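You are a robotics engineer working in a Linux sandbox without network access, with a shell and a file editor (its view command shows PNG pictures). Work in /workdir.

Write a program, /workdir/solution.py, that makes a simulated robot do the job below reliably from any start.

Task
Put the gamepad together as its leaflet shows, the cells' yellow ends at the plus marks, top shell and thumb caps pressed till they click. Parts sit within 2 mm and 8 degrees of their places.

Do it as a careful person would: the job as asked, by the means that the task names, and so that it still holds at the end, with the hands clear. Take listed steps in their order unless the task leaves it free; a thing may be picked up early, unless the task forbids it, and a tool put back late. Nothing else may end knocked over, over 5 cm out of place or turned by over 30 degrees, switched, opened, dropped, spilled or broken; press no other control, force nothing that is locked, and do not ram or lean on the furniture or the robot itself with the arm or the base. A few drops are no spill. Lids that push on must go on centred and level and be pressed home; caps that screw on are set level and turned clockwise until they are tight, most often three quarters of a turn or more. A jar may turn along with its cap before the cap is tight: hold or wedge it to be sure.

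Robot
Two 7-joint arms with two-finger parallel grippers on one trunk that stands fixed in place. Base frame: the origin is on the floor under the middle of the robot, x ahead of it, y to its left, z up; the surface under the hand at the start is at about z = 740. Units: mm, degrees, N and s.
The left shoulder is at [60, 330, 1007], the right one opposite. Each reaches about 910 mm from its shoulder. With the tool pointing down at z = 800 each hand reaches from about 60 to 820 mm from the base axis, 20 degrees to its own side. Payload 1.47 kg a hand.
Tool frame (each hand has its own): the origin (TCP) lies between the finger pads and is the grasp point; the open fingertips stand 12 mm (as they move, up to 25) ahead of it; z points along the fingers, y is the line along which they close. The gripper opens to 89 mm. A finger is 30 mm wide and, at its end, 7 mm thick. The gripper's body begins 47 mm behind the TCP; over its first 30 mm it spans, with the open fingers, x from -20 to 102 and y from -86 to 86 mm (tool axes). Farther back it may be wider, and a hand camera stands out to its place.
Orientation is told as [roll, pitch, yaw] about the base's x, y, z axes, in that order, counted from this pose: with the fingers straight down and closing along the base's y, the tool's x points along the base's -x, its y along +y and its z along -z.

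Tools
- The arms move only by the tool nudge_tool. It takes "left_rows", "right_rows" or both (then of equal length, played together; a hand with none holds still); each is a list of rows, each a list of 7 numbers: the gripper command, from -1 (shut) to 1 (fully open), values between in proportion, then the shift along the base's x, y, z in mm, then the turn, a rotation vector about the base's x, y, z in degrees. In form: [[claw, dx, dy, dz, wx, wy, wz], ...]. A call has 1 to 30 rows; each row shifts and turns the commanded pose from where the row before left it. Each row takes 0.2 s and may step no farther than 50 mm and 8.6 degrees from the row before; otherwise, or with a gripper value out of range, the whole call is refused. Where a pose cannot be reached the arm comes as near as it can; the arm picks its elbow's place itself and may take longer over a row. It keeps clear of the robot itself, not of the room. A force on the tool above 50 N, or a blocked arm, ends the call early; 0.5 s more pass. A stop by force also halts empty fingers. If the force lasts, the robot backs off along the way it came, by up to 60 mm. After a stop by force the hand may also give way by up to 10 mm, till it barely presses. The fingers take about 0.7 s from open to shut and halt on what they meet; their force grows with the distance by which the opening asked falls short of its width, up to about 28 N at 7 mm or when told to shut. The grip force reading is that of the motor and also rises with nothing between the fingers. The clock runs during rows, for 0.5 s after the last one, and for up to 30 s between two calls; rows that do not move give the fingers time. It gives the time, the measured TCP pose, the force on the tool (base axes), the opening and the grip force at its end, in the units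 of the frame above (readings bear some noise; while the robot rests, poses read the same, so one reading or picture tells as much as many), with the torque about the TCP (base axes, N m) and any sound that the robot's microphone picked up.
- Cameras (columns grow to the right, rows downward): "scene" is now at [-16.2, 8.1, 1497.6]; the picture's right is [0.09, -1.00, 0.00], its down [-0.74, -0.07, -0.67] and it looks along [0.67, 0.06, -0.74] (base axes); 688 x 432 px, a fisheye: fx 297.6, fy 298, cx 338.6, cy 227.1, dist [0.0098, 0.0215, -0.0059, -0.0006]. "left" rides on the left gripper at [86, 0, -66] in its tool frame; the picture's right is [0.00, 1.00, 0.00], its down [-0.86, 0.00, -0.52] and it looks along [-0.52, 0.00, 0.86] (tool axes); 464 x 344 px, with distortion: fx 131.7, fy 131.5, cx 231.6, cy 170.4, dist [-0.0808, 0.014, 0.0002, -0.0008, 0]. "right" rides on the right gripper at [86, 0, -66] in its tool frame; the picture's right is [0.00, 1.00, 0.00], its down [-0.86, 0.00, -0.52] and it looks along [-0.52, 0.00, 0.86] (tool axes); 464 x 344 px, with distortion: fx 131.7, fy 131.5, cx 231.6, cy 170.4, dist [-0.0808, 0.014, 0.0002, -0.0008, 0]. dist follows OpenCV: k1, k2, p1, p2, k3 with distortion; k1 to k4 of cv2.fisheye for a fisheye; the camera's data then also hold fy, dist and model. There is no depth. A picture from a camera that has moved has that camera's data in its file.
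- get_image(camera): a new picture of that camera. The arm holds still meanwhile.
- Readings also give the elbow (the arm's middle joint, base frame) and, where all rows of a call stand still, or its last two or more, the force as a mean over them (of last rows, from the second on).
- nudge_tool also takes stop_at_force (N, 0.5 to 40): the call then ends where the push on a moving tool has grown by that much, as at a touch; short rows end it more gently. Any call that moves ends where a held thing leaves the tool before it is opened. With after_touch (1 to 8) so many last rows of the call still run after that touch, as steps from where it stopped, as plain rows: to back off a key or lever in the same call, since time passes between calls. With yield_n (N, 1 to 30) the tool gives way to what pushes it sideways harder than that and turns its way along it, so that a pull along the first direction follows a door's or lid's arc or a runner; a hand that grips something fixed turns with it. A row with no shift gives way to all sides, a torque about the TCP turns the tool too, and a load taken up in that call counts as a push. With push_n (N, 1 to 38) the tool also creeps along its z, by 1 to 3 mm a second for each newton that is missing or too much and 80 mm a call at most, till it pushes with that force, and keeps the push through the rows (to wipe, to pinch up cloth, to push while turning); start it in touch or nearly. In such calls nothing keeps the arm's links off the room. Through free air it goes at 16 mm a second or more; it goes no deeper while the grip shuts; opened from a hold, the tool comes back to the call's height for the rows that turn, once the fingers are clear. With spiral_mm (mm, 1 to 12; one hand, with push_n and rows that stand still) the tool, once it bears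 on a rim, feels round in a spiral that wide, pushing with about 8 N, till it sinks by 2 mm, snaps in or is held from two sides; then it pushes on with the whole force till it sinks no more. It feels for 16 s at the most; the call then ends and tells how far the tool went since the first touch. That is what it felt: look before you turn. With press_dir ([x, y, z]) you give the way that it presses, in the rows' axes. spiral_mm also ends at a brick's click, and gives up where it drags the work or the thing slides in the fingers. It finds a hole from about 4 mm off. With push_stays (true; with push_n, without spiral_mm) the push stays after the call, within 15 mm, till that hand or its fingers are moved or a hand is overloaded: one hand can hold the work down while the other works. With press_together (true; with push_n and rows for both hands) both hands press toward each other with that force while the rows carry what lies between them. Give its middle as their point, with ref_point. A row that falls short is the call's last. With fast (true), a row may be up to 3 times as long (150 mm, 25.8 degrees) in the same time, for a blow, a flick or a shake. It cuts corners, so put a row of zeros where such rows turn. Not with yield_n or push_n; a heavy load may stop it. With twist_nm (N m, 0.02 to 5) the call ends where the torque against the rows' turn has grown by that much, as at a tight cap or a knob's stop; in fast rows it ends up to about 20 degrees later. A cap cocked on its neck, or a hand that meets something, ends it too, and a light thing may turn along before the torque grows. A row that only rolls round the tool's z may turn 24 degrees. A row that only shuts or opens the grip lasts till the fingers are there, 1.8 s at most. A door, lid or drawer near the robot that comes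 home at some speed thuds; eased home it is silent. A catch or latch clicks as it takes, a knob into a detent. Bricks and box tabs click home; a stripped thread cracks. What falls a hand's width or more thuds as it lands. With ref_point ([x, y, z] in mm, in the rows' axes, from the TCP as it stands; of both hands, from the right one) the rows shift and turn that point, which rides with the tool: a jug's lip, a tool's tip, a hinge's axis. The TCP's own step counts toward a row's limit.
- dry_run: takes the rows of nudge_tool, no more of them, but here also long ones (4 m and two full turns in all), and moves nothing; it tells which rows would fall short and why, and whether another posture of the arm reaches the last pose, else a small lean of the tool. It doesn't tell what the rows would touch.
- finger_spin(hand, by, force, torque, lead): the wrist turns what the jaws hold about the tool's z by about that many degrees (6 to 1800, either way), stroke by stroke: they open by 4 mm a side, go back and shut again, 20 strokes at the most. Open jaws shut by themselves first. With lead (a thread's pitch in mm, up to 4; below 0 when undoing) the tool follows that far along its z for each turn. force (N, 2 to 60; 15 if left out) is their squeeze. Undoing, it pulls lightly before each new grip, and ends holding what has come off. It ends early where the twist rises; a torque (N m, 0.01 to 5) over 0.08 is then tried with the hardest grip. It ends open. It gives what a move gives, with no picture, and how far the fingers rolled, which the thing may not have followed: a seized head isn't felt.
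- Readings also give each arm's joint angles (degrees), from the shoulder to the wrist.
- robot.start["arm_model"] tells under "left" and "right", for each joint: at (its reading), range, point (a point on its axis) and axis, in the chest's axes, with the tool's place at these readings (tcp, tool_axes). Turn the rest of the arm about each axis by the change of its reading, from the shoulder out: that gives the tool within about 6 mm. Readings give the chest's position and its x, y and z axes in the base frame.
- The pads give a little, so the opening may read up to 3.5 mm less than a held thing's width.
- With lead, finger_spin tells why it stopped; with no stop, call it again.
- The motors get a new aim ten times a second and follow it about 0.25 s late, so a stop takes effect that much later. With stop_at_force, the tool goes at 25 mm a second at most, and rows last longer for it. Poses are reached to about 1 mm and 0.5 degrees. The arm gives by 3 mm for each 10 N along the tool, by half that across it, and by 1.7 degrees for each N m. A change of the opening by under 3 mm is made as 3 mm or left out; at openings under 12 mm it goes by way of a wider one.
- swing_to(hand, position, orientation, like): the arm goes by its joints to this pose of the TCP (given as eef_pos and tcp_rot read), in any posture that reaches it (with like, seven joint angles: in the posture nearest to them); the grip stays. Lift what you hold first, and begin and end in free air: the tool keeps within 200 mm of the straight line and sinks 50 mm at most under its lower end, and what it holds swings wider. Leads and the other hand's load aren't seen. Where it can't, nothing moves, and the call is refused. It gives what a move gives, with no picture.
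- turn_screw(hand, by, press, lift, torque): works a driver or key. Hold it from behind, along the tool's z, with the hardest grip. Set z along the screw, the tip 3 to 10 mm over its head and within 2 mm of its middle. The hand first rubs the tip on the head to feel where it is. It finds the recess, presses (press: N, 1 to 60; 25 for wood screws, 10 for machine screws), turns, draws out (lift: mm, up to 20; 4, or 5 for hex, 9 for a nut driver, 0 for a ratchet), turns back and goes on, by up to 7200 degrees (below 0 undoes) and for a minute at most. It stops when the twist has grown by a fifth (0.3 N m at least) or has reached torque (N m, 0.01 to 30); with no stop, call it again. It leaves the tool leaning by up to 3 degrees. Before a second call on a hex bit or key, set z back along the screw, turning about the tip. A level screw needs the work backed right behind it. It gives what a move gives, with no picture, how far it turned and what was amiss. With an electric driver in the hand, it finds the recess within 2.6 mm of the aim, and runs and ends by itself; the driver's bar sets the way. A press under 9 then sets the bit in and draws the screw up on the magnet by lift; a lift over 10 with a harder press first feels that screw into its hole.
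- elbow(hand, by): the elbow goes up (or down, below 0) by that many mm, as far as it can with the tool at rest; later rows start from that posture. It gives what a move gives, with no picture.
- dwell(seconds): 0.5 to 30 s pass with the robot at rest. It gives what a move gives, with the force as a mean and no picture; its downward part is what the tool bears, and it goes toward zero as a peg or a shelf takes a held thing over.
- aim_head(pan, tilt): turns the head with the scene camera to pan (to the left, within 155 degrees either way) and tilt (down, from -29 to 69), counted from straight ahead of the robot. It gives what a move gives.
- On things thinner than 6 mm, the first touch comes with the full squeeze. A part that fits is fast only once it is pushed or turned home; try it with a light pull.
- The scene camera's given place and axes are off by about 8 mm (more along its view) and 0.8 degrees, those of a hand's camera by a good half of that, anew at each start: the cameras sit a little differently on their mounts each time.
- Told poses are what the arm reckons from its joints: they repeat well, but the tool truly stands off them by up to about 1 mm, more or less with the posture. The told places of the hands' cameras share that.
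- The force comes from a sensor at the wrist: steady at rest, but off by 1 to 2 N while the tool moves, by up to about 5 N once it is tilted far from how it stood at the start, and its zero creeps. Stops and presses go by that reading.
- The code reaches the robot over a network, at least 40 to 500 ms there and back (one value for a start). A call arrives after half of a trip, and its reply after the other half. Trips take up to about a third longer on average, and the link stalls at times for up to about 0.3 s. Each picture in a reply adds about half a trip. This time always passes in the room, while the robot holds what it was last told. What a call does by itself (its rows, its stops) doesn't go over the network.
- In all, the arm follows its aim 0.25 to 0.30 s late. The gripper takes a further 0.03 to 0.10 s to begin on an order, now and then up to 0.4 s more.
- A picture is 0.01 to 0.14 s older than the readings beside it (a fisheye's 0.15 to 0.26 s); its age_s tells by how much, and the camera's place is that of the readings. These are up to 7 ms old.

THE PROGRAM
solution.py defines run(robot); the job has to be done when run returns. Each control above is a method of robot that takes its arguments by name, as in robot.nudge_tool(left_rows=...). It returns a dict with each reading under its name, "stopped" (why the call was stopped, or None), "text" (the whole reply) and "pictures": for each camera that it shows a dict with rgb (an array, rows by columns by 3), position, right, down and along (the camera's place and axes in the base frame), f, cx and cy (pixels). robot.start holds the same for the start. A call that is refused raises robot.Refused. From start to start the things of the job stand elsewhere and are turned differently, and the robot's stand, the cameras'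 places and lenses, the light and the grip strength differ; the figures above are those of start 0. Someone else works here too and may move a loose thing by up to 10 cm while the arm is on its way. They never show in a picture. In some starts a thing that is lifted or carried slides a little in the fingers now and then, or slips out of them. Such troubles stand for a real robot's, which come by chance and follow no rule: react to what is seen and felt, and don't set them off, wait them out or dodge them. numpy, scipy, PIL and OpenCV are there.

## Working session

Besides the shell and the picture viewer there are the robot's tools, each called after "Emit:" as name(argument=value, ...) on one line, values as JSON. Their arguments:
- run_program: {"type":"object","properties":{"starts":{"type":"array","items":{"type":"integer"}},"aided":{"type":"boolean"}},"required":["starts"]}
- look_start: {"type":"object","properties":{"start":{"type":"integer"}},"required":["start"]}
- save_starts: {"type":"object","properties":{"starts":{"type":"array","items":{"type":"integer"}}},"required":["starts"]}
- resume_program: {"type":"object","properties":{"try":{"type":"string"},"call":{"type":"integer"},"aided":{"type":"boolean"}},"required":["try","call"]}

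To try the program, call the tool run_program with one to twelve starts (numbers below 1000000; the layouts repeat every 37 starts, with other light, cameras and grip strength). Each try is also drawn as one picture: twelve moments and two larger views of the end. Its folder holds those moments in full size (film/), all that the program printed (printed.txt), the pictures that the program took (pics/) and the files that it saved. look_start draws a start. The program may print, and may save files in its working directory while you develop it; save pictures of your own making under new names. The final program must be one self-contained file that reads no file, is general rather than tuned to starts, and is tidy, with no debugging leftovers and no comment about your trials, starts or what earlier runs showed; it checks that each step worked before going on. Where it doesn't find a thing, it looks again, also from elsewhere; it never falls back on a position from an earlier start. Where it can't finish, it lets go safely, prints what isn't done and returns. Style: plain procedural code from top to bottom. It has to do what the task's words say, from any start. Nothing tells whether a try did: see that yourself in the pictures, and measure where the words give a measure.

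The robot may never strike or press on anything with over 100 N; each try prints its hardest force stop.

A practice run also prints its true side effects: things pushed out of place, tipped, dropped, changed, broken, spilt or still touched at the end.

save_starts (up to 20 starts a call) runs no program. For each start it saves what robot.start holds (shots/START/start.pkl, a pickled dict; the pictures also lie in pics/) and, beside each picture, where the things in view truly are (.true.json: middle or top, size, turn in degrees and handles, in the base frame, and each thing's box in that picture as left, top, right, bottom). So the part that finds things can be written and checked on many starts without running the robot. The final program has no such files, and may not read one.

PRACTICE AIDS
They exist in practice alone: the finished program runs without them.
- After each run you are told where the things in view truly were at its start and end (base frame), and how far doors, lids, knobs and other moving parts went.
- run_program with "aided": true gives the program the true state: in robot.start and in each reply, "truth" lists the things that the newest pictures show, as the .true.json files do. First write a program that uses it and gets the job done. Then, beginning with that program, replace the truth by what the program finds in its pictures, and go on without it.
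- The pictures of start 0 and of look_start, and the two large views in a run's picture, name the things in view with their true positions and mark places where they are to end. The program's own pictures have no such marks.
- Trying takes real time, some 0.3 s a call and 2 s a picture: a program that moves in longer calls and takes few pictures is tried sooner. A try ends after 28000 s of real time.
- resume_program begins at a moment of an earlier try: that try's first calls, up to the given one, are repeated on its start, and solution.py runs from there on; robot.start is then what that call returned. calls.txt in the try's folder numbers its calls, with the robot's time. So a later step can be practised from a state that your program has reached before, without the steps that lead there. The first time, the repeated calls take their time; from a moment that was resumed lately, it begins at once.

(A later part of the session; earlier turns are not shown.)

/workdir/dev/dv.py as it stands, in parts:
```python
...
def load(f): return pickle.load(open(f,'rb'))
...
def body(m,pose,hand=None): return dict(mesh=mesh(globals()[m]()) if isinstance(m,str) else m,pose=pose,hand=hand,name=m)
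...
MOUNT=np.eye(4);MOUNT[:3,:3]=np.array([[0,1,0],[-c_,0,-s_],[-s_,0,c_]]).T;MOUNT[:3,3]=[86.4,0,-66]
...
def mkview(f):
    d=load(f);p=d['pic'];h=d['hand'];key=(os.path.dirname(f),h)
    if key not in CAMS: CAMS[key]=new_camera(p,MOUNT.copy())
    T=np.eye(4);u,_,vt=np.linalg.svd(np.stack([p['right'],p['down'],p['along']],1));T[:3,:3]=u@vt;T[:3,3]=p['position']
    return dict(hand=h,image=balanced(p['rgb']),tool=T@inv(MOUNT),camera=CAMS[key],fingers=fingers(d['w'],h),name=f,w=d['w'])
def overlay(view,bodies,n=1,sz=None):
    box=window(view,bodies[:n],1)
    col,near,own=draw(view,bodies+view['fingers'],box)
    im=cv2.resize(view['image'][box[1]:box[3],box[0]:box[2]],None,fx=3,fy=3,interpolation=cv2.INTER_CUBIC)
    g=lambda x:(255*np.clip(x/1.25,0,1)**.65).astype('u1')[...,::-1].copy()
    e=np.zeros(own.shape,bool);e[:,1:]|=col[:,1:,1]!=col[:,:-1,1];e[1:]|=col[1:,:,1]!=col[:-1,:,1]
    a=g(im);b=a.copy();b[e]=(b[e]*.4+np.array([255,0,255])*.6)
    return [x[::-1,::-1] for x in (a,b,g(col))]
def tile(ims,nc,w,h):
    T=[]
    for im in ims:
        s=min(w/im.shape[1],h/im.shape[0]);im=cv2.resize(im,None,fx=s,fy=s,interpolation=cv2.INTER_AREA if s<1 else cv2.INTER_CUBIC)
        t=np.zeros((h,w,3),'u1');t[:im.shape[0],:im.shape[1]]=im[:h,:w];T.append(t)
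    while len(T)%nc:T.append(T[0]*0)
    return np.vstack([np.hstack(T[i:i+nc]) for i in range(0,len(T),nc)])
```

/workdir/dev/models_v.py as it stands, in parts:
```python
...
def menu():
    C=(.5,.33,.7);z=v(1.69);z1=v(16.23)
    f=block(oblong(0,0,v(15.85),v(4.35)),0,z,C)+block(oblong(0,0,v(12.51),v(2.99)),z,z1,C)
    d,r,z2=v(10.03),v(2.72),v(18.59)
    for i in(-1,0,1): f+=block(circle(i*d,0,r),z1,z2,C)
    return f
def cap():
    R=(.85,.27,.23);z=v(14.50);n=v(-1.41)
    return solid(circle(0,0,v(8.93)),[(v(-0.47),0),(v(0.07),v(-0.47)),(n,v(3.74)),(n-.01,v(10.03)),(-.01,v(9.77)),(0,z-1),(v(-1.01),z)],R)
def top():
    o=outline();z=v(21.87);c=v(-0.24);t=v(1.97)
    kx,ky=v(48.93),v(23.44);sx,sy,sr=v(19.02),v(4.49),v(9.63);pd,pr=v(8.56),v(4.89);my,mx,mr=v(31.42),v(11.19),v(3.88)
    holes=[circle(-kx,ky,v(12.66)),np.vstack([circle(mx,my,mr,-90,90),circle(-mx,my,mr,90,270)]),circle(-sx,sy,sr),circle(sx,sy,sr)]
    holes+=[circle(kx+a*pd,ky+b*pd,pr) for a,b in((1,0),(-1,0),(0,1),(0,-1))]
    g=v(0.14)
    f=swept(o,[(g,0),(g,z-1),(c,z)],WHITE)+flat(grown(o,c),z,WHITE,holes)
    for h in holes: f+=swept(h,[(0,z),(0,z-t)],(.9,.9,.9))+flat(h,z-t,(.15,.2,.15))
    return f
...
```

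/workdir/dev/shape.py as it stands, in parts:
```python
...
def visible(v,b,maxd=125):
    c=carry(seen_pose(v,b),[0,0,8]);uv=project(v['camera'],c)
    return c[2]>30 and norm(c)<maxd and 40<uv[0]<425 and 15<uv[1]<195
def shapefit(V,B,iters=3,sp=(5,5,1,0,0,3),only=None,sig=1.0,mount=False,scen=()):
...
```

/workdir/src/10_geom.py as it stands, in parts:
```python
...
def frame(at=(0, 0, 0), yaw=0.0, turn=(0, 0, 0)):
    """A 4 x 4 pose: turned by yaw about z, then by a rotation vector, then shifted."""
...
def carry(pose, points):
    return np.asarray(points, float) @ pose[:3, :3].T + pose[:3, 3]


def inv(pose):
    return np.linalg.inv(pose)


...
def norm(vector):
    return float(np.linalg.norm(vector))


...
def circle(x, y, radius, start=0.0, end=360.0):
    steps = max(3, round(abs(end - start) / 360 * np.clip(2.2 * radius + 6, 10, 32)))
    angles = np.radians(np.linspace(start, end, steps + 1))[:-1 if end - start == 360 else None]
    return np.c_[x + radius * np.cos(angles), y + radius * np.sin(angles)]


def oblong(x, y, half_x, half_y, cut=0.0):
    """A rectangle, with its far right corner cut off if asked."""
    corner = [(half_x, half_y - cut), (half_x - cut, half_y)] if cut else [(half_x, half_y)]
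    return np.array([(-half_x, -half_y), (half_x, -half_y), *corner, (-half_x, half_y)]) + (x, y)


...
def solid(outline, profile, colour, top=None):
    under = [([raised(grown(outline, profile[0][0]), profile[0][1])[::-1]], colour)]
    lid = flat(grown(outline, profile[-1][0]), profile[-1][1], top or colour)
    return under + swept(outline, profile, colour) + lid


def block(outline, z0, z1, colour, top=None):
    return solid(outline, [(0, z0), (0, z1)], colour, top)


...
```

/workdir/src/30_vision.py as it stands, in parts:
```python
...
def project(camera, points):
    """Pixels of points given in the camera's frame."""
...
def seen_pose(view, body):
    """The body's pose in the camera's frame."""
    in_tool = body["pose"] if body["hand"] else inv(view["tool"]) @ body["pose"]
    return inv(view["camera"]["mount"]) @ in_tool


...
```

```bash
cd /workdir && ls runs/008_start2 runs/008_start2/* | head -80; cat runs/008_start2/printed.txt; cat shots/2/pics/000_scene.true.json | head -150; cat dev/sh2.py
```

```text
runs/008_start2/calls.txt
runs/008_start2/film.png
runs/008_start2/printed.txt
runs/008_start2/solution.py
runs/008_start2/x_fin45.pkl
runs/008_start2/x_fin90.pkl
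runs/008_start2/x_hold_butt45_756.pkl
runs/008_start2/x_hold_dire0_756.pkl
runs/008_start2/x_hold_menu90_752.pkl
runs/008_start2/x_hold_plug0_753.pkl
runs/008_start2/x_hold_plug90_753.pkl
runs/008_start2/x_hold_plug90_756.pkl
runs/008_start2/x_hold_red 0_756.pkl
runs/008_start2/x_plu90.pkl
runs/008_start2/x_red45.pkl
runs/008_start2/x_red90.pkl

runs/008_start2:
calls.txt
film
film.png
pics
printed.txt
solution.py
x_fin45.pkl
x_fin90.pkl
x_hold_butt45_756.pkl
x_hold_dire0_756.pkl
x_hold_menu90_752.pkl
x_hold_plug0_753.pkl
x_hold_plug90_753.pkl
x_hold_plug90_756.pkl
x_hold_red 0_756.pkl
x_plu90.pkl
x_red45.pkl
x_red90.pkl

runs/008_start2/film:
00_0s.png
01_13s.png
02_30s.png
03_44s.png
04_55s.png
05_68s.png
06_84s.png
07_96s.png
08_109s.png
09_122s.png
10_146s.png
11_159s.png

runs/008_start2/pics:
000_left.json
000_left.png
000_right.json
000_right.png
000_scene.json
000_scene.png
009_right.json
009_right.png
017_left.json
017_left.png
023_left.json
023_left.png
037_right.json
037_right.png
044_left.json
044_left.png
059_right.json
059_right.png
069_right.json
069_right.png
079_right.json
079_right.png
089_right.json
089_right.png
099_right.json
099_right.png
111_left.json
111_left.png
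stopped stopped in row 2 (right hand): the held thing left the tool; the commanded pose is now the measured one
red thumb cap 0 756 0.0 22.8 [-0.2, -0.2, 0.2] {'name': 'red thumb cap', 'centre': [709.0, -170.0, 751.0], 'size': [18.0, 18.0, 15.0], 'yaw': -85.0, 'tilt': 0, 'foot_top_z': [744.0, 759.0]}
red [434.0, -39.0, 804.3] [0.1, -31.6, -89.8]
red [429.9, -45.0, 799.8] [-0.1, -29.9, -90.0]
stopped stopped in row 5 (right hand): the force on the tool changed by as much as was asked; the commanded pose now lies on the row's line, as far along as the tool got
plug-in stick module 0 753 16.0 27.8 [-0.6, -0.3, -0.3] {'name': 'plug-in stick module', 'centre': [643.0, -174.0, 806.0], 'size': [24.0, 21.0, 24.0], 'yaw': -85.0, 'tilt': 2, 'foot_top_z': [794.0, 818.0]}
plu [434.0, -38.4, 804.5] [0.2, -31.6, -89.9]
stopped stopped in row 6 (right hand): the force on the tool changed by as much as was asked; the commanded pose now lies on the row's line, as far along as the tool got
plug-in stick module -90 753 19.5 27.8 [-0.6, 0.1, -0.8] {'name': 'plug-in stick module', 'centre': [645.0, -175.0, 805.0], 'size': [24.0, 21.0, 24.0], 'yaw': -85.0, 'tilt': 2, 'foot_top_z': [793.0, 817.0]}
stopped stopped in row 6 (right hand): the force on the tool changed by as much as was asked; the commanded pose now lies on the row's line, as far along as the tool got
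plug-in stick module -90 756 13.2 27.9 [-0.5, -0.4, -0.3] {'name': 'plug-in stick module', 'centre': [643.0, -178.0, 799.0], 'size': [24.0, 21.0, 24.0], 'yaw': -86.0, 'tilt': 11, 'foot_top_z': [785.0, 813.0]}
stopped stopped in row 5 (right hand): the force on the tool changed by as much as was asked; the commanded pose now lies on the row's line, as far along as the tool got
direction pad 0 756 22.5 27.9 [-0.8, 0.0, 0.0] {'name': 'direction pad', 'centre': [522.0, -184.0, 803.0], 'size': [26.0, 26.0, 21.0], 'yaw': -85.0, 'tilt': 0, 'foot_top_z': [793.0, 814.0]}
stopped stopped in row 5 (right hand): the force on the tool changed by as much as was asked; the commanded pose now lies on the row's line, as far along as the tool got
button pad -45 756 18.9 27.7 [-0.5, -0.1, 0.0] {'name': 'button pad', 'centre': [528.0, -237.0, 802.0], 'size': [27.0, 27.0, 21.0], 'yaw': -84.0, 'tilt': 1, 'foot_top_z': [791.0, 813.0]}
stopped stopped in row 5 (right hand): the force on the tool changed by as much as was asked; the commanded pose now lies on the row's line, as far along as the tool got
menu key strip -90 752 27.9 28.0 [-0.4, -0.1, 0.3] {'name': 'menu key strip', 'centre': [585.0, -205.0, 807.0], 'size': [32.0, 9.0, 20.0], 'yaw': -86.0, 'tilt': 0, 'foot_top_z': [797.0, 817.0]}
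fin [434.0, -38.5, 804.3] [0.3, -31.6, -89.9]
fin [430.6, -44.7, 799.5] [-0.1, -29.9, -90.0]
{"time_s": 0.0, "things": [{"name": "rumble motor", "centre": [618.0, 226.0, 754.0], "size": [20.0, 20.0, 20.0], "yaw": -78.0, "tilt": 0, "foot_top_z": [744.0, 764.0]}, {"name": "battery cell", "centre": [556.0, 187.0, 749.0], "size": [44.0, 10.0, 10.0], "yaw": -78.0, "tilt": 0, "foot_top_z": [744.0, 754.0]}, {"name": "rumble motor", "centre": [628.0, 176.0, 754.0], "size": [20.0, 20.0, 20.0], "yaw": -78.0, "tilt": 0, "foot_top_z": [744.0, 764.0]}, {"name": "battery cell", "centre": [517.0, 178.0, 749.0], "size": [44.0, 10.0, 10.0], "yaw": -78.0, "tilt": 0, "foot_top_z": [744.0, 754.0]}, {"name": "speaker", "centre": [590.0, 194.0, 749.0], "size": [18.0, 18.0, 10.0], "yaw": -78.0, "tilt": 0, "foot_top_z": [744.0, 754.0]}, {"name": "gamepad board", "centre": [712.0, 176.0, 755.0], "size": [131.0, 49.0, 7.0], "yaw": -90.0, "tilt": 0, "foot_top_z": [752.0, 759.0], "box": [293, 190, 307, 201]}, {"name": "plug-in stick module", "centre": [645.0, -174.0, 756.0], "size": [24.0, 21.0, 24.0], "yaw": -85.0, "tilt": 0, "foot_top_z": [744.0, 767.0]}, {"name": "plug-in stick module", "centre": [649.0, -228.0, 756.0], "size": [24.0, 21.0, 24.0], "yaw": -85.0, "tilt": 0, "foot_top_z": [744.0, 767.0], "box": [401, 206, 410, 214]}, {"name": "direction pad", "centre": [523.0, -184.0, 754.0], "size": [26.0, 26.0, 21.0], "yaw": -85.0, "tilt": 0, "foot_top_z": [744.0, 765.0], "box": [394, 235, 403, 246]}, {"name": "button pad", "centre": [527.0, -238.0, 755.0], "size": [27.0, 27.0, 21.0], "yaw": -85.0, "tilt": 0, "foot_top_z": [744.0, 765.0], "box": [409, 234, 419, 244]}, {"name": "menu key strip", "centre": [585.0, -206.0, 754.0], "size": [32.0, 9.0, 20.0], "yaw": -85.0, "tilt": 0, "foot_top_z": [744.0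, 764.0]}, {"name": "top shell", "centre": [673.0, -9.0, 751.0], "size": [153.0, 89.0, 22.0], "yaw": -102.0, "tilt": 0, "foot_top_z": [740.0, 762.0], "box": [317, 190, 364, 219]}, {"name": "red thumb cap", "centre": [709.0, -170.0, 751.0], "size": [18.0, 18.0, 15.0], "yaw": -85.0, "tilt": 0, "foot_top_z": [744.0, 759.0]}, {"name": "red thumb cap", "centre": [713.0, -222.0, 751.0], "size": [18.0, 18.0, 15.0], "yaw": -85.0, "tilt": 0, "foot_top_z": [744.0, 759.0]}, {"name": "inner parts tray", "centre": [568.0, 189.0, 744.0], "size": [116.0, 164.0, 9.0], "yaw": -78.0, "tilt": 0, "foot_top_z": [740.0, 749.0], "box": [262, 209, 300, 254]}, {"name": "lower shell", "centre": [530.0, -20.0, 758.0], "size": [153.0, 89.0, 20.0], "yaw": -90.0, "tilt": 0, "foot_top_z": [748.0, 768.0], "box": [320, 226, 372, 251]}]}from cam import *
import sys,glob
def g(f,sc,y0=90,x0=60):
    im=load(f)['pic']['rgb'][::-1,::-1,::-1][y0:,x0:-x0]
    im=(255*(im/255.)**0.65).astype('u1')
    im=cv2.resize(im,None,fx=sc,fy=sc,interpolation=cv2.INTER_CUBIC)
    cv2.putText(im,f.split('/')[-1][2:-4],(3,14),0,0.5,(0,0,255),1)
    return im
sc=float(sys.argv[1]);nc=int(sys.argv[2])
T=[g(f,sc) for f in sys.argv[3:]]
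while len(T)%nc: T.append(T[0]*0)
cv2.imwrite('a.png',np.vstack([np.hstack(T[i:i+nc]) for i in range(0,len(T),nc)]))
```

View /workdir/start0/pics/000_scene.png

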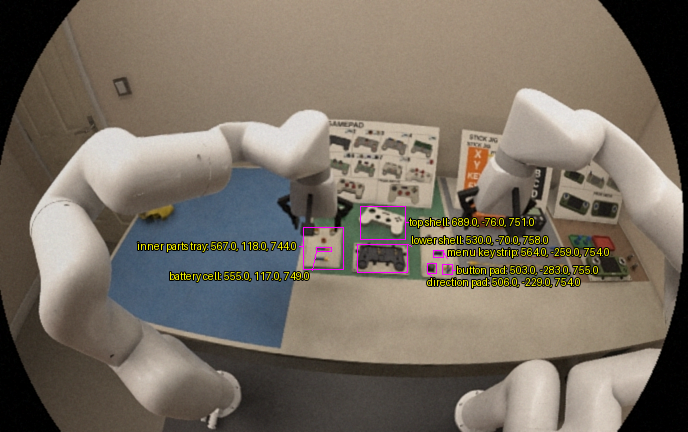

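```bash
cd /workdir/dev && cat cam.py && cat > t1.py <<'E'
from dv import *
ims=[]
for n in('fin90','fin45','plu90','red90','red45'):
    d=load(f'../runs/008_start2/x_{n}.pkl');p=d['pic'];print(n,d['other'],p['position'],p['along'])
    v=mkview(f'../runs/008_start2/x_{n}.pkl')
    c=carry(inv(v['tool']@MOUNT),[np.array(d['other'][0])+[0,0,-15]]);u=project(v['camera'],c)[0];print(u,c)
    x,y=u.astype(int);im=p['rgb'][max(y-45,0):y+45,x-45:x+45][::-1,::-1,::-1]
    im=(255*(im/255.)**.55).astype('u1')
    ims.append(cv2.resize(im,None,fx=5,fy=5,interpolation=cv2.INTER_CUBIC))
cv2.imwrite('a.png',tile(ims,3,450,450))
E
python3 t1.py
```

```text
import numpy as np,cv2,pickle
def load(f): return pickle.load(open(f,'rb'))
def proj(p,P):
    d=np.asarray(P,float)-p['position']
    x,y,z=d@p['right'],d@p['down'],d@p['along']
    k=p['dist']
    if p['model']=='fisheye':
        r=np.hypot(x,y);th=np.arctan2(r,z)
        td=th*(1+k[0]*th**2+k[1]*th**4+k[2]*th**6+k[3]*th**8)
        return np.stack([p['cx']+p['f']*td*x/r,p['cy']+p['fy']*td*y/r],-1)
    z=np.maximum(z,1e-3);x=x/z;y=y/z;r2=x*x+y*y
    s=1+k[0]*r2+k[1]*r2**2+k[4]*r2**3
    xd=x*s+2*k[2]*x*y+k[3]*(r2+2*x*x);yd=y*s+k[2]*(r2+2*y*y)+2*k[3]*x*y
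    return np.stack([p['cx']+p['f']*xd,p['cy']+p['fy']*yd],-1)
def ray(p,uv):
    K=np.array([[p['f'],0,p['cx']],[0,p['fy'],p['cy']],[0,0,1]])
    uv=np.array(uv,float).reshape(-1,1,2)
    if p['model']=='fisheye': n=cv2.fisheye.undistortPoints(uv,K,np.array(p['dist']))
    else: n=cv2.undistortPointsIter(uv,K,np.array(p['dist'],float),None,None,(3,100,1e-9))
    n=n.reshape(-1,2)
    d=n[:,:1]*p['right']+n[:,1:]*p['down']+p['along']
    return d/np.linalg.norm(d,axis=1,keepdims=True)
def tri(obs):
    A=np.zeros((3,3));b=np.zeros(3)
    for p,uv in obs:
        d=ray(p,uv)[0];M=np.eye(3)-np.outer(d,d);A+=M;b+=M@p['position']
    return np.linalg.solve(A,b)
def warp(p,o,ex,ey,w,h,res):
    a,b=np.meshgrid((np.arange(int(w/res))+.5)*res-w/2,(np.arange(int(h/res))+.5)*res-h/2)
    uv=proj(p,np.array(o,float)+a[...,None]*np.array(ex,float)+b[...,None]*np.array(ey,float)).astype('f4')
    return cv2.remap(p['rgb'][...,::-1].copy(),uv[...,0],uv[...,1],cv2.INTER_CUBIC)
fin90 ([428.7, -130.2, 802.8], [-1.0, 0.3, -91.1], 0.0) [433.4  68.9 815.2] [ 0.01 -0.89 -0.45]
[227.66 215.66] [[ -5.71  65.96 189.82]]
fin45 ([429.8, -119.6, 809.9], [-0.1, 0.1, -45.0], 0.0) [429.6  62.9 814.2] [-0.   -0.88 -0.48]
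[231.8  225.21] [[  0.28  71.44 169.04]]
plu90 ([428.7, -131.0, 803.3], [-0.8, 0.3, -90.7], 16.0) [433.6  68.8 815. ] [ 0.01 -0.89 -0.45]
[227.58 216.05] [[ -5.85  66.66 190.21]]
red90 ([427.3, -129.4, 803.1], [-0.6, -0.1, -90.5], 0.0) [432.9  68.7 815.5] [ 0.   -0.89 -0.45]
[227.29 215.67] [[ -6.22  65.64 188.89]]
red45 ([430.0, -120.0, 810.8], [0.0, -0.1, -45.0], 0.0) [429.4  62.5 814.4] [-0.   -0.88 -0.48]
[232.09 225.78] [[  0.67  72.06 168.7 ]]
```

View /workdir/dev/a.png

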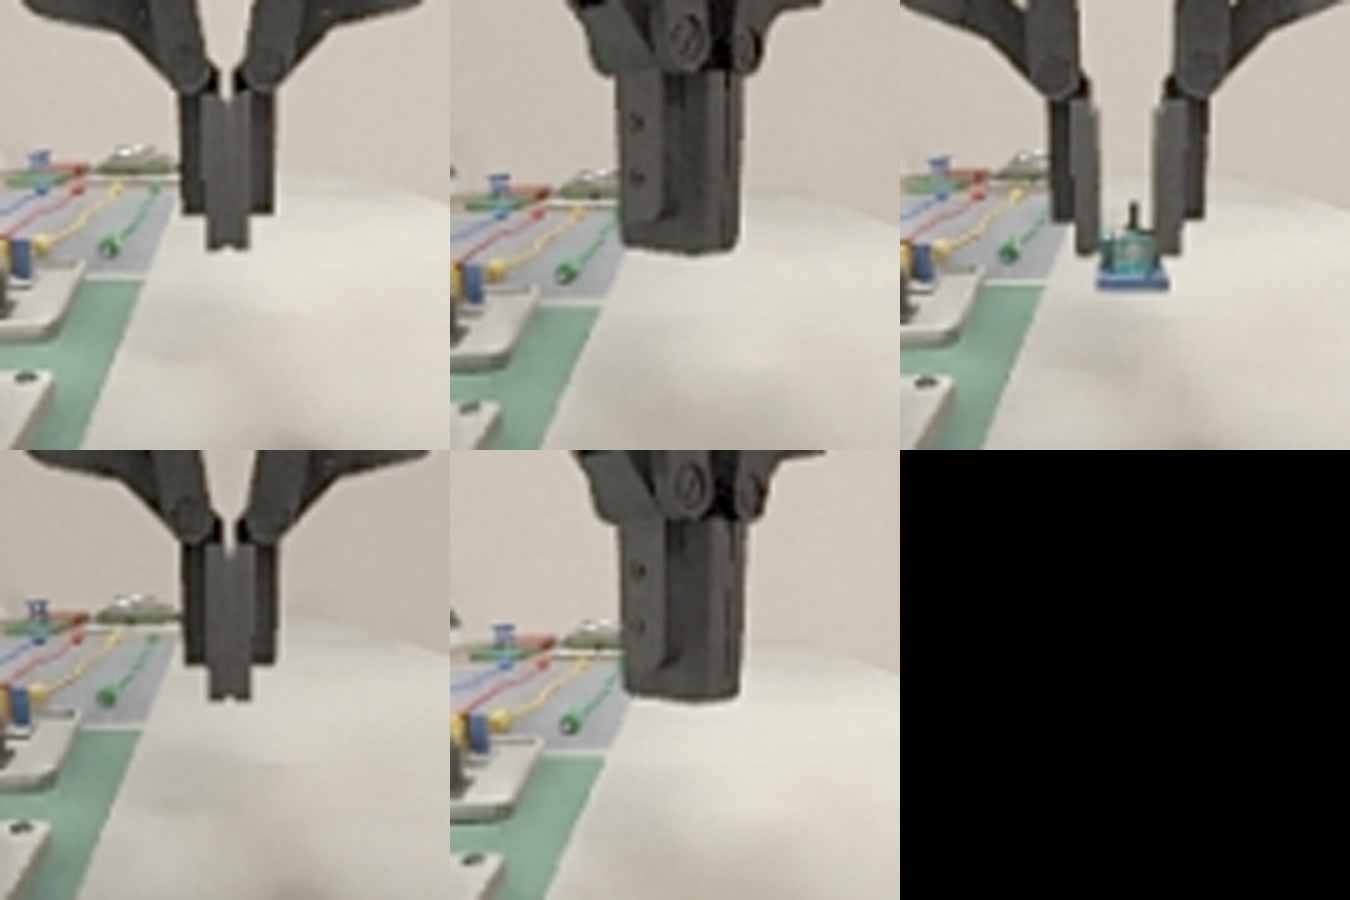

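```bash
cd /workdir/dev && cat > t2.py <<'E'
from dv import *
import json
R0=np.diag([-1.,1,-1])
def stretch(p,z,side=1):
    v=np.array(p)-246.7*z-[60,330*side,1007];a=v@z
    return np.hypot(a,np.linalg.norm(v-a*z)-76)
for s in range(37):
    th={}
    for f in glob.glob(f'../shots/{s}/pics/*.true.json'):
        for t in json.load(open(f))['things']: th.setdefault(t['name'],t)
    b=th.get('gamepad board');ts=th.get('top shell');ls=th.get('lower shell')
    o=f'{s:2d} '
    if b:
        P=frame(b['centre'],b['yaw']);d=np.hypot(b['centre'][0]-60,b['centre'][1]-330)
        o+=f"board {b['centre'][:2]} {b['yaw']} d {d:.0f} "
        for offs,pit in(([0],[0]),([-20,0,20],[-8,0,8]),([-50,0,50],[-8,0,8])):
            best=99
            for off in offs:
              for pi in pit:
                for r in np.arange(0,25,.5):
                    z=P[:3,:3]@np.array([np.sin(np.radians(pi)),np.sin(np.radians(r)),-1]);z[2]=-np.sqrt(1-z[0]**2-z[1]**2)
                    tipp=carry(P,[off,0,0]);tipp[2]=749-25*np.tan(np.radians(r))
                    if stretch(tipp-23*z,z)<=645: best=min(best,r);break
            o+=f' roll {best}'
    if ts: o+=f"   top {ts['centre'][:2]} {ts['yaw']} d {min(np.hypot(ts['centre'][0]-60,ts['centre'][1]-330*k) for k in(1,-1)):.0f}"
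    if ls: o+=f" LS {ls['centre'][:2]}"
    print(o)
E
python3 t2.py; ls ../runs/006_start2/*.pkl | sed 's/.*x_//;s/.pkl//' | tr '\n' ' '
```

```text
 0 board [720.0, 118.0] -95.0 d 693  roll 0.0 roll 0.0 roll 0.0   top [689.0, -76.0] -110.0 d 678 LS [530.0, -70.0]
 1 board [755.0, 121.0] -78.0 d 726  roll 1.5 roll 0.0 roll 0.0   top [735.0, -66.0] -109.0 d 725
 2 board [712.0, 176.0] -90.0 d 670  roll 0.0 roll 0.0 roll 0.0   top [673.0, -9.0] -102.0 d 692 LS [530.0, -20.0]
 3 board [779.0, 187.0] -98.0 d 733  roll 3.0 roll 2.5 roll 2.5   top [709.0, -21.0] -86.0 d 719
 4 board [808.0, 189.0] -80.0 d 761  roll 9.5 roll 5.0 roll 3.5   top [768.0, -18.0] -87.0 d 774
 5 board [765.0, 62.0] -90.0 d 754  roll 8.0 roll 3.5 roll 2.0   top [719.0, -140.0] 76.0 d 686
 6 board [785.0, 138.0] -91.0 d 750  roll 6.5 roll 4.0 roll 3.0   top [736.0, -95.0] 31.0 d 716 LS [580.0, -70.0]
 7 board [812.0, 105.0] -81.0 d 785  roll 16.5 roll 10.0 roll 7.5   top [787.0, -67.0] -100.0 d 773
 8 board [714.0, 109.0] -87.0 d 690  roll 0.0 roll 0.0 roll 0.0   top [676.0, -66.0] -86.0 d 670 LS [530.0, -70.0]
 9 board [766.0, 145.0] -90.0 d 730  roll 2.0 roll 0.0 roll 0.0   top [755.0, -30.0] -90.0 d 757
10 board [712.0, 260.0] -101.0 d 656  roll 0.0 roll 0.0 roll 0.0   top [673.0, 12.0] 102.0 d 691 LS [530.0, 30.0]
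11 board [734.0, 232.0] -103.0 d 681  roll 0.0 roll 0.0 roll 0.0   top [712.0, 1.0] -82.0 d 730
12 board [708.0, 208.0] -66.0 d 659  roll 0.0 roll 0.0 roll 0.0   top [681.0, 8.0] 163.0 d 700
13 board [771.0, 153.0] -113.0 d 733  roll 3.0 roll 1.5 roll 1.0   top [737.0, -31.0] 12.0 d 740 LS [580.0, -20.0]
14 board [772.0, 189.0] -85.0 d 726  roll 1.5 roll 0.0 roll 0.0   top [744.0, 13.0] -65.0 d 754 LS [580.0, 30.0]
15 board [766.0, 195.0] -90.0 d 719  roll 0.0 roll 0.0 roll 0.0   top [733.0, 14.0] -94.0 d 743 LS [580.0, 30.0]
16 board [776.0, 141.0] -74.0 d 741  roll 5.0 roll 0.0 roll 0.0   top [726.0, -63.0] 157.0 d 718 LS [580.0, -70.0]
17 board [707.0, 245.0] -82.0 d 653  roll 0.0 roll 0.0 roll 0.0   top [698.0, 82.0] -89.0 d 685 LS [530.0, 80.0]
18 board [749.0, 214.0] -87.0 d 699  roll 0.0 roll 0.0 roll 0.0   top [729.0, -31.0] -169.0 d 733 LS [580.0, -20.0]
19 board [758.0, 297.0] -84.0 d 699  roll 0.0 roll 0.0 roll 0.0   top [702.0, 105.0] -89.0 d 680 LS [580.0, 80.0]
20 board [709.0, 171.0] -92.0 d 668  roll 0.0 roll 0.0 roll 0.0   top [693.0, 5.0] 98.0 d 712 LS [530.0, -20.0]
21 board [816.0, 181.0] -82.0 d 771  roll 12.0 roll 7.5 roll 6.0   top [775.0, -11.0] -89.0 d 783
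22 board [760.0, 152.0] -88.0 d 722  roll 0.5 roll 0.0 roll 0.0   top [765.0, -36.0] -83.0 d 764
23 board [724.0, 254.0] -79.0 d 668  roll 0.0 roll 0.0 roll 0.0   top [710.0, 51.0] 88.0 d 707 LS [530.0, 30.0]
24 board [758.0, 129.0] -90.0 d 726  roll 1.5 roll 0.0 roll 0.0   top [755.0, -30.0] -90.0 d 757
25 board [783.0, 55.0] -99.0 d 774  roll 12.0 roll 10.0 roll 9.0   top [781.0, -111.0] -91.0 d 754
26 board [696.0, 219.0] -82.0 d 646  roll 0.0 roll 0.0 roll 0.0   top [697.0, 13.0] -88.0 d 712
27 board [709.0, 159.0] -80.0 d 671  roll 0.0 roll 0.0 roll 0.0   top [690.0, -74.0] 131.0 d 680 LS [530.0, -70.0]
28 board [758.0, 109.0] -94.0 d 732  roll 2.5 roll 0.0 roll 0.0   top [729.0, -67.0] -106.0 d 719 LS [580.0, -70.0]
29 board [716.0, 144.0] -91.0 d 682  roll 0.0 roll 0.0 roll 0.0   top [687.0, -60.0] 0.0 d 683 LS [530.0, -70.0]
30 board [723.0, 232.0] -93.0 d 670  roll 0.0 roll 0.0 roll 0.0   top [686.0, 54.0] -157.0 d 684
31 board [753.0, 237.0] -79.0 d 699  roll 0.0 roll 0.0 roll 0.0   top [720.0, 25.0] -115.0 d 727
32 board [703.0, 170.0] -101.0 d 663  roll 0.0 roll 0.0 roll 0.0   top [706.0, -82.0] -90.0 d 692
33 board [753.0, 168.0] -60.0 d 712  roll 0.0 roll 0.0 roll 0.0   top [739.0, -43.0] 173.0 d 737 LS [580.0, -20.0]
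34 board [749.0, 187.0] -99.0 d 704  roll 0.0 roll 0.0 roll 0.0   top [740.0, 37.0] 171.0 d 740
35 board [745.0, 130.0] -111.0 d 714  roll 0.0 roll 0.0 roll 0.0   top [716.0, -66.0] -99.0 d 707
36 board [727.0, 244.0] -83.0 d 673  roll 0.0 roll 0.0 roll 0.0   top [721.0, 13.0] -61.0 d 733
fing00 fing10 fing18 fing24 fing35 fing55 fing70 fing88 ls00 ls01 ls02 ls03 ls04 ls05 ls06 ls07 ls08 ls09 ls10 ls11 ls12 ls13 ls14 ls15 ls16 ls17 ls18 ls19 lw00 lw01 lw02 lw03 lw04 lw05 lw06 lw07 lw08 lw09 tl00 tl01 tl02 tl03 tl04 tl05 tl06 tl07 tl08 tl09 tl10 tl11 tl12 tl13 tl14 tl15 tl16 tl17 tl18 tl19 tl20 tl21 tl22 tl23 tl24 tl25 tl26 tl27 tl28 tl29 tl30 tl31 tl32 tl33 tl34 tl35 tr00 tr01 tr02 tr03 tr04 tr05 tr06 tr07 tr08 tr09 tr10 tr11 tr12 tr13 tr14 tr15 tr16 tr17 tr18 tr19 tr20 tr21 tr22 tr23 tr24 tr25 tr26 tr27 tr28 tr29 tr30 tr31 tr32 tr33 tr34 tr35 tr36 tr37 tr38 tr39 tr40 tr41 tr42 tr43 tr44 tr45 tr46 
```

```bash
cd /workdir/dev && cat > t3.py <<'E'
from dv import *
L=[]
for f in sorted(glob.glob('../runs/006_start2/x_tl*.pkl')):
    v=mkview(f);C=v['tool']@MOUNT
    c=carry(inv(C),[[712,176,750]]);u=project(v['camera'],c)[0]
    if 60<u[0]<400 and 50<u[1]<200 and c[0,2]>0: L.append((norm(c),f,u,C[:3,3]))
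L.sort(key=lambda x:x[0]);ims=[]
for d,f,u,p in L[:9]:
    print(round(d),f,u,p);x,y=u.astype(int)
    im=load(f)['pic']['rgb'][max(y-70,0):y+70,max(x-100,0):x+100][::-1,::-1,::-1]
    ims.append((255*(im/255.)**.7).astype('u1'))
cv2.imwrite('a.png',tile(ims,3,560,392))
E
python3 t3.py
```

```text
82 ../runs/006_start2/x_tl20.pkl [159.37  81.79] [737.5 143.  820.5]
83 ../runs/006_start2/x_tl19.pkl [296.67  96.79] [738.4 212.  819.4]
93 ../runs/006_start2/x_tl29.pkl [232.83 142.66] [711.  237.  820.4]
95 ../runs/006_start2/x_tl10.pkl [225.87 142.67] [713.2 113.4 821.1]
103 ../runs/006_start2/x_tl14.pkl [234.35  80.08] [713.  183.9 852.9]
103 ../runs/006_start2/x_tl35.pkl [232.71  78.  ] [711.1 167.2 852.9]
111 ../runs/006_start2/x_tl25.pkl [185.36 126.42] [737.2 142.6 853.1]
112 ../runs/006_start2/x_tl24.pkl [275.54 135.46] [738.  213.4 852.3]
119 ../runs/006_start2/x_tl34.pkl [231.72 169.61] [711.7 237.4 852.5]
```

View /workdir/dev/a.png

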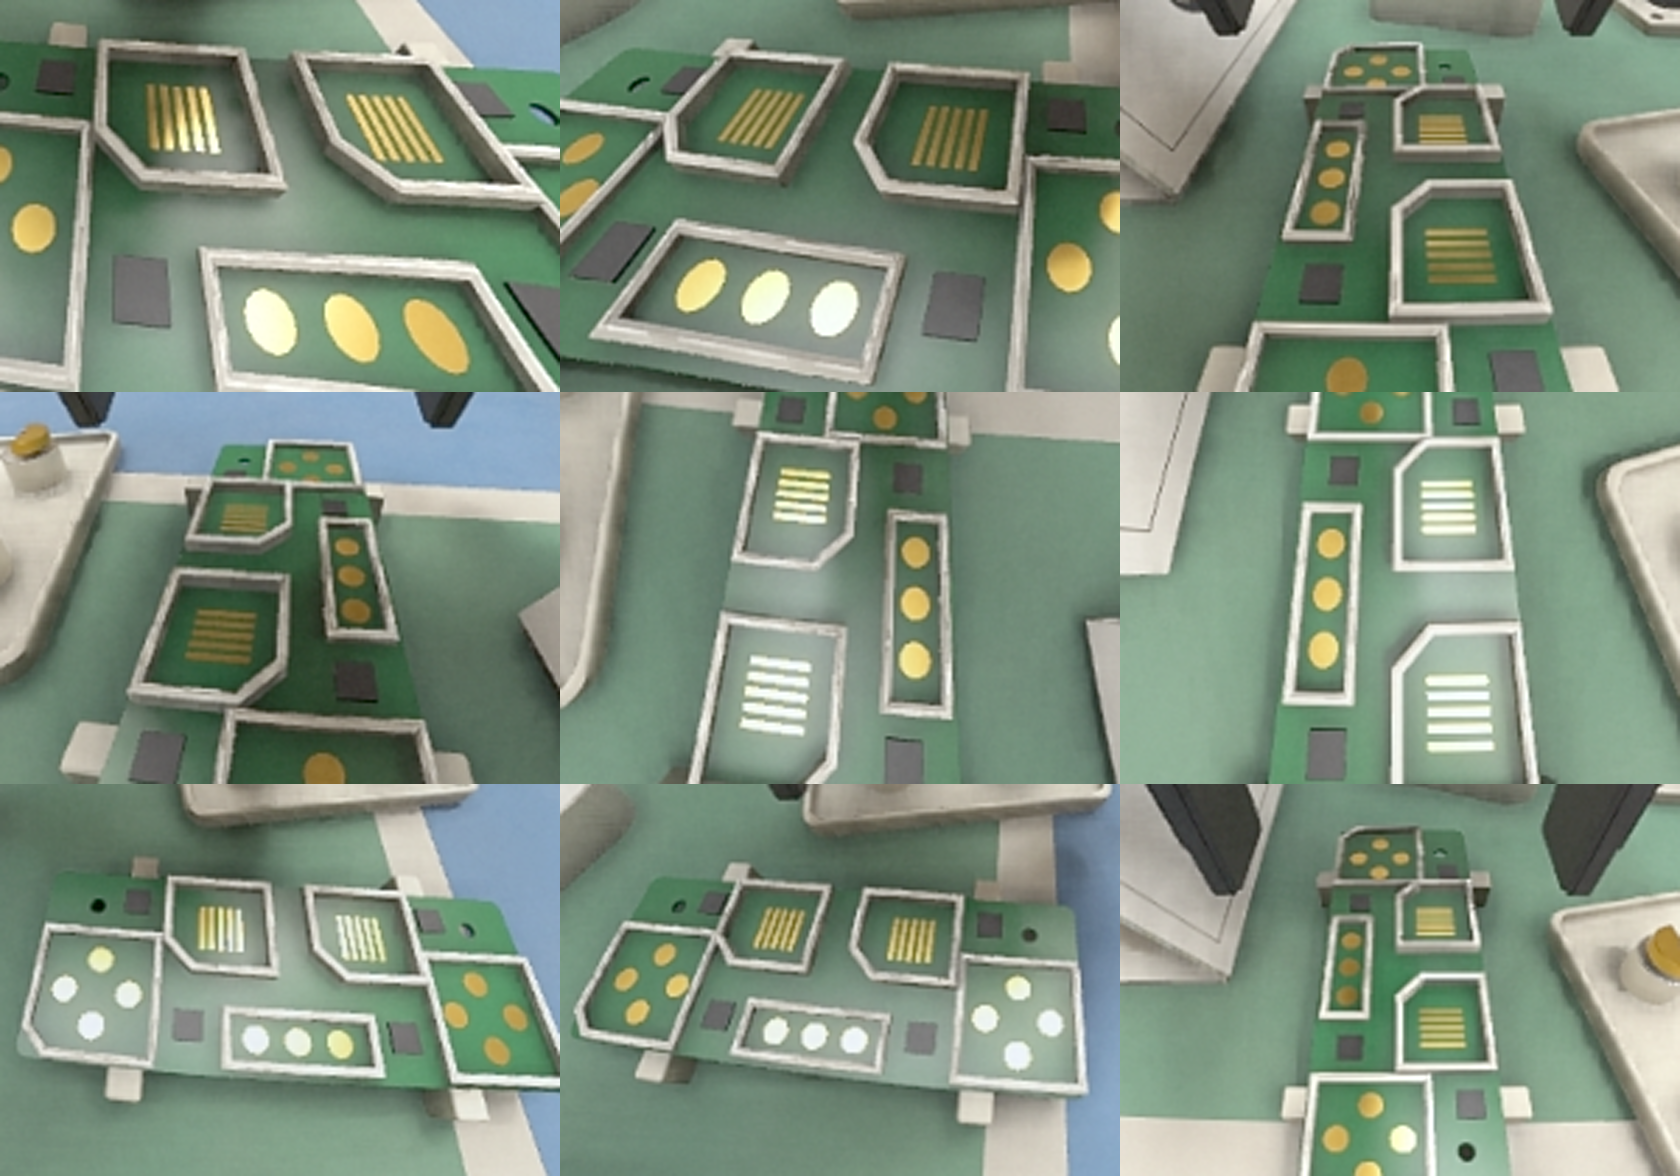

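```bash
cd /workdir/dev && cat > t3.py <<'E'
from dv import *
ims=[]
for pre,P,r in(('tr',[709,-170,751],22),('tl',[556,187,749],38),('tl',[618,226,754],24)):
  L=[]
  for f in sorted(glob.glob(f'../runs/006_start2/x_{pre}*.pkl')):
    v=mkview(f);C=v['tool']@MOUNT
    c=carry(inv(C),[P]);u=project(v['camera'],c)[0]
    if 60<u[0]<400 and 30<u[1]<215 and c[0,2]>0 and (C[2,3]-P[2])/norm(c)<.8: L.append((norm(c),f,u,C[:3,3]))
  L.sort(key=lambda x:x[0])
  for d,f,u,p in L[:4]:
    print(round(d),f,u,p);x,y=u.astype(int)
    im=load(f)['pic']['rgb'][max(y-r,0):y+r,max(x-r,0):x+r][::-1,::-1,::-1]
    ims.append((255*(im/255.)**.7).astype('u1'))
cv2.imwrite('a.png',tile(ims,4,330,330))
E
python3 t3.py
```

```text
88 ../runs/006_start2/x_tr38.pkl [229.04 138.1 ] [ 712.3 -225.5  818.7]
98 ../runs/006_start2/x_tr37.pkl [109.54  97.45] [ 647.9 -203.3  819.4]
98 ../runs/006_start2/x_tr11.pkl [357.11  94.96] [ 644.2 -143.9  819.3]
115 ../runs/006_start2/x_tr03.pkl [248.68 171.68] [ 615.3 -168.   818.1]
96 ../runs/006_start2/x_tl17.pkl [236.56 143.02] [618.7 196.  821. ]
115 ../runs/006_start2/x_tl28.pkl [148.07 146.12] [618.6 251.8 820.3]
121 ../runs/006_start2/x_tl18.pkl [269.91 168.18] [644.4 228.9 820.4]
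138 ../runs/006_start2/x_tl33.pkl [166.63 173.87] [617.9 253.3 853.3]
94 ../runs/006_start2/x_tl07.pkl [184.18 144.59] [591.5 164.5 820.1]
96 ../runs/006_start2/x_tl01.pkl [266.3  151.89] [560.7 185.  819.6]
111 ../runs/006_start2/x_tl06.pkl [138.92 149.49] [558.9 157.7 819.3]
121 ../runs/006_start2/x_tl00.pkl [254.55 177.03] [527.6 179.8 820.6]
```

View /workdir/dev/a.png

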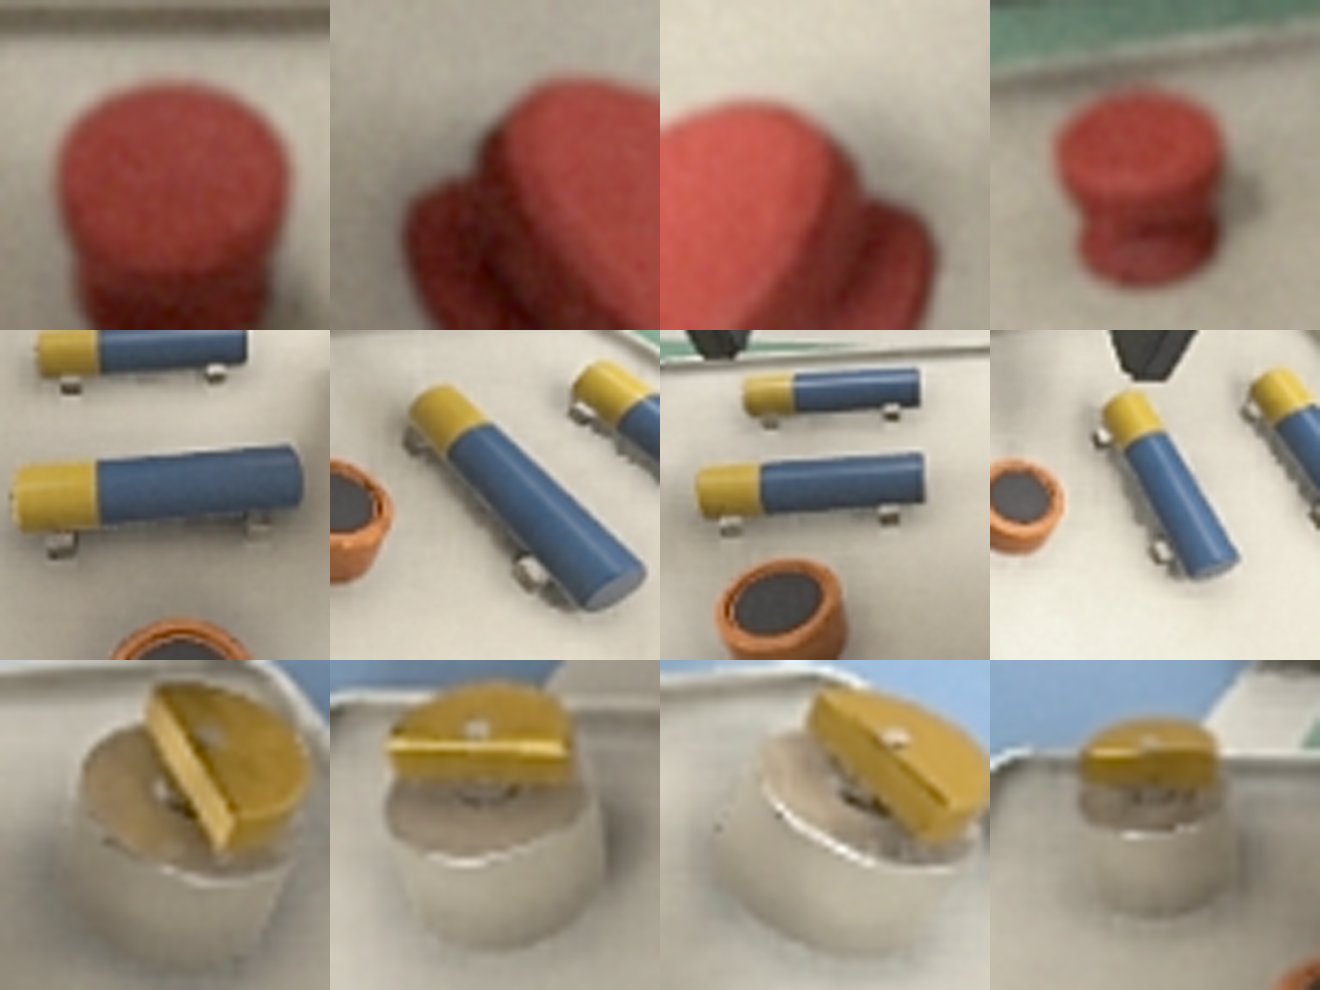

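```bash
cd /workdir/dev && cat shape.py; ls
```

```text
from dv import *
import dv
def visible(v,b,maxd=125):
    c=carry(seen_pose(v,b),[0,0,8]);uv=project(v['camera'],c)
    return c[2]>30 and norm(c)<maxd and 40<uv[0]<425 and 15<uv[1]<195
def shapefit(V,B,iters=3,sp=(5,5,1,0,0,3),only=None,sig=1.0,mount=False,scen=()):
    names={b['name'] for b in B}
    idx=[i for i,o in enumerate(OWN) if o in names or (o=='outline' and names&{'lower','top'})]
    if only: idx=[i for i in idx if OWN[i] in only]
    v0=np.array([VAL[i] for i in idx])
    for it in range(iters):
        var=[]
        for i in idx:
            pair=[]
            h=3. if (OWN[i]=='outline' and (abs(VAL[i])>100 or i==3)) or (OWN[i]=='motor' and i==OWN.index('motor')+1) else .2
            for s in(-h,h):
                VAL[i]+=s;ms={n:mesh(getattr(dv,n)()) for n in names if n==OWN[i] or OWN[i]=='outline'};VAL[i]-=s
                pair.append([dict(b,mesh=ms.get(b['name'],b['mesh'])) for b in B])
            var.append((pair,2*h))
        mot=[(n,a) for n in range(len(B)) for a in range(6) if sp[a]]+([(None,a) for a in range(6)] if mount else [])
        N=len(idx)+len(mot);H=np.zeros((N,N));g=np.zeros(N);cost=0
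        for v in V:
            box=window(v,B,1)
            if box is None: continue
            ex=list(scen)+v['fingers']
            dr=draw(v,B+ex,box);M=softened(shrunk(dr[0],3),v,1);I=v['image'][box[1]:box[3],box[0]:box[2]]
            bg=dr[0][dr[2]<0][:1]
            def rd(bs):
                d=draw(v,bs+ex,box)
                if len(bg): d[0][d[2]<0]=bg[0]
                return softened(shrunk(d[0],3),v,1)
            J=np.stack([(rd(p[1])-rd(p[0]))/h for p,h in var],-1)
            Jp=slopes(v,B+ex,box,1,dr,mot);J=np.concatenate([J,Jp],-1)
            cover=shrunk(np.float32((dr[2]>=0)&(dr[2]<len(B))),3)
            keep=(patches(np.abs(Jp).max((2,3)))[...,2:-2,2:-2].max((2,3))>.004)&(patches(cover).mean((2,3))>.1)
            if keep.sum()<3: continue
            M,I,J=patches(M,keep),patches(I,keep),patches(J,keep)
            e=np.clip(I.mean((1,2))/M.mean((1,2)),.4,1.5)[:,None,None]
            M,I,J=(p-p.mean(-1,keepdims=True) for p in(M,I,J))
            pw=(M*M).sum(-1,keepdims=True)+.05;a=np.maximum(((M*I).sum(-1,keepdims=True)+.05*e)/pw,.15);r=I-a*M
            J=a[...,None]*(J-M[:,:,None]*((J@M[...,None])/pw[...,None]))
            w=1/(.02**2+(r*r).mean((1,2)))/60;cost+=np.log(1/(w*60*.02**2)).sum()
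            J=(np.moveaxis(J,2,3)*np.sqrt(w)[:,None,None,None]).reshape(-1,N);r=(r*np.sqrt(w)[:,None,None]).ravel()
            H+=J.T@J;g+=J.T@r
        pr=np.r_[[1/(sig*h/.4)**2 for _,h in var],[1/sp[a]**2 if n is not None else 1 for n,a in mot]]
        cur=np.r_[np.array([VAL[i] for i in idx])-v0,np.zeros(len(mot))]
        st=np.linalg.solve(H+np.diag(pr),g-pr*cur)*1.3
        for k,i in enumerate(idx): VAL[i]+=st[k]
        for k,(n,a) in enumerate(mot):
            t=np.zeros(6);t[a]=st[len(idx)+k]
            if n is None: V[0]['camera']['mount']=V[0]['camera']['mount']@frame(t[:3],turn=t[3:])
            else: B[n]['pose']=B[n]['pose']@frame(t[:3],turn=t[3:])
        for b in B:b['mesh']=mesh(getattr(dv,b['name'])())
        print(names,it,round(cost),np.abs(st).max().round(2),[(b['pose'][:3,3].round(2),round(yaw_of(b['pose']),2)) for b in B],flush=True)
    src=open(D+'/models_v.py').read();c=iter(range(9999))
    def rep(m):
        i=next(c);return 'v(%.2f)'%VAL[i] if i in idx else m.group(0)
    open(D+'/models_v.py','w').write(PAT.sub(rep,src))
def palette(V,B):
    acc={}
    for v in V:
        box=window(v,B,1)
        if box is None: continue
        col,near,own=draw(v,B+v['fingers'],box);I=v['image'][box[1]:box[3],box[0]:box[2]]
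        c=col[1::3,1::3];g=c.sum(2);k=np.ones((3,3),'u1');ok=(cv2.dilate(g,k)-cv2.erode(g,k)<.02)&(own[1::3,1::3]>=0)&(own[1::3,1::3]<len(B))
        for u in np.unique(c[ok].round(2),axis=0):
            acc.setdefault(tuple(u.tolist()),[]).append(I[ok&(c.round(2)==u).all(2)])
    for u,x in acc.items():
        x=np.vstack(x)
        if len(x)>25: print('   ',B[0]['name'],np.array(u),len(x),np.median(x,0),x.std(0).mean().round(2))
a.png
b.png
ba.py
ba2.py
base.py
c.png
cam.py
crops.py
dv.py
mL.npy
mR.npy
models_v.py
mos.py
sh2.py
shape.py
show.py
stats.py
stats2.py
t1.py
t2.log
t2.py
t3.log
t3.py
t4.py
```

```bash
cd /workdir/dev && export OMP_NUM_THREADS=1 OPENBLAS_NUM_THREADS=1 && python3 - <<'E'
import re
s=open('models_v.py').read()
a=s.index('def cap():');b=s.index('def top():')
s=s[:a]+'''def cap():
    R=(.85,.27,.23);z=v(14.9);z1=v(10.6);zb=v(1.5);n=v(-4.5)
    return solid(circle(0,0,v(8.95)),[(v(-0.9),0),(v(-1.2),zb),(n,v(4.5)),(n,z1),(0,z1),(0,z-1),(v(-1.0),z)],R)
'''+s[b:]
s=s.replace("f=block(oblong(0,0,v(15.85)","f=block(oblong(0,0,v(15.85)")
open('models_v.py','w').write(s)
E
cat > t4.py <<'E'
from shape import *
V=[mkview(f) for f in sorted(glob.glob('../runs/006_start2/x_tr*.pkl'))]
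m=np.load('mR.npy');V[0]['camera']['mount']=MOUNT@frame(m[:3],turn=m[3:])
B=[body('cap',frame((709,-170,744),-85))]
B2=[body('cap',frame((713,-222,744),-85))]
for b in(B,B2):
    W=[v for v in V if visible(v,b[0],150)];print(len(W))
    print(fit(W,[(b[0],(5,5,1,0,0,0))]))
    shapefit(W,b,iters=4,sp=(5,5,.3,0,0,0))
    print(fit(W,[(b[0],(5,5,1,0,0,0))]))
W.sort(key=lambda v:(v['tool']@MOUNT)[2,3]/norm(seen_pose(v,b[0])[:3,3]))
cv2.imwrite('a.png',tile(sum([overlay(v,B2) for v in W[-2:]+W[:4]],[]),6,240,240))
E
python3 t4.py; grep -A3 'def cap' models_v.py
```

```text
11
0.7891408692706715
{'cap'} 0 1310 3.75 [(array([ 708.8 , -169.67,  743.32]), np.float64(-85.0))]
{'cap'} 1 1139 0.59 [(array([ 708.82, -169.66,  743.36]), np.float64(-85.0))]
{'cap'} 2 1153 2.08 [(array([ 708.82, -169.66,  743.45]), np.float64(-85.0))]
{'cap'} 3 1152 0.24 [(array([ 708.81, -169.66,  743.48]), np.float64(-85.0))]
0.8368700363419272
8
0.8364291489124298
{'cap'} 0 695 1.39 [(array([ 712.95, -221.48,  743.15]), np.float64(-85.0))]
{'cap'} 1 740 0.34 [(array([ 712.93, -221.51,  743.33]), np.float64(-85.0))]
{'cap'} 2 664 0.63 [(array([ 712.94, -221.51,  743.43]), np.float64(-85.0))]
{'cap'} 3 643 0.22 [(array([ 712.93, -221.53,  743.48]), np.float64(-85.0))]
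0.8667304664850235
def cap():
    R=(.85,.27,.23);z=v(14.45);z1=v(10.57);zb=v(1.03);n=v(-0.44)
    return solid(circle(0,0,v(8.95)),[(v(-0.61),0),(v(-0.28),zb),(n,v(3.59)),(n,z1),(0,z1),(0,z-1),(v(-1.17),z)],R)
def top():
```

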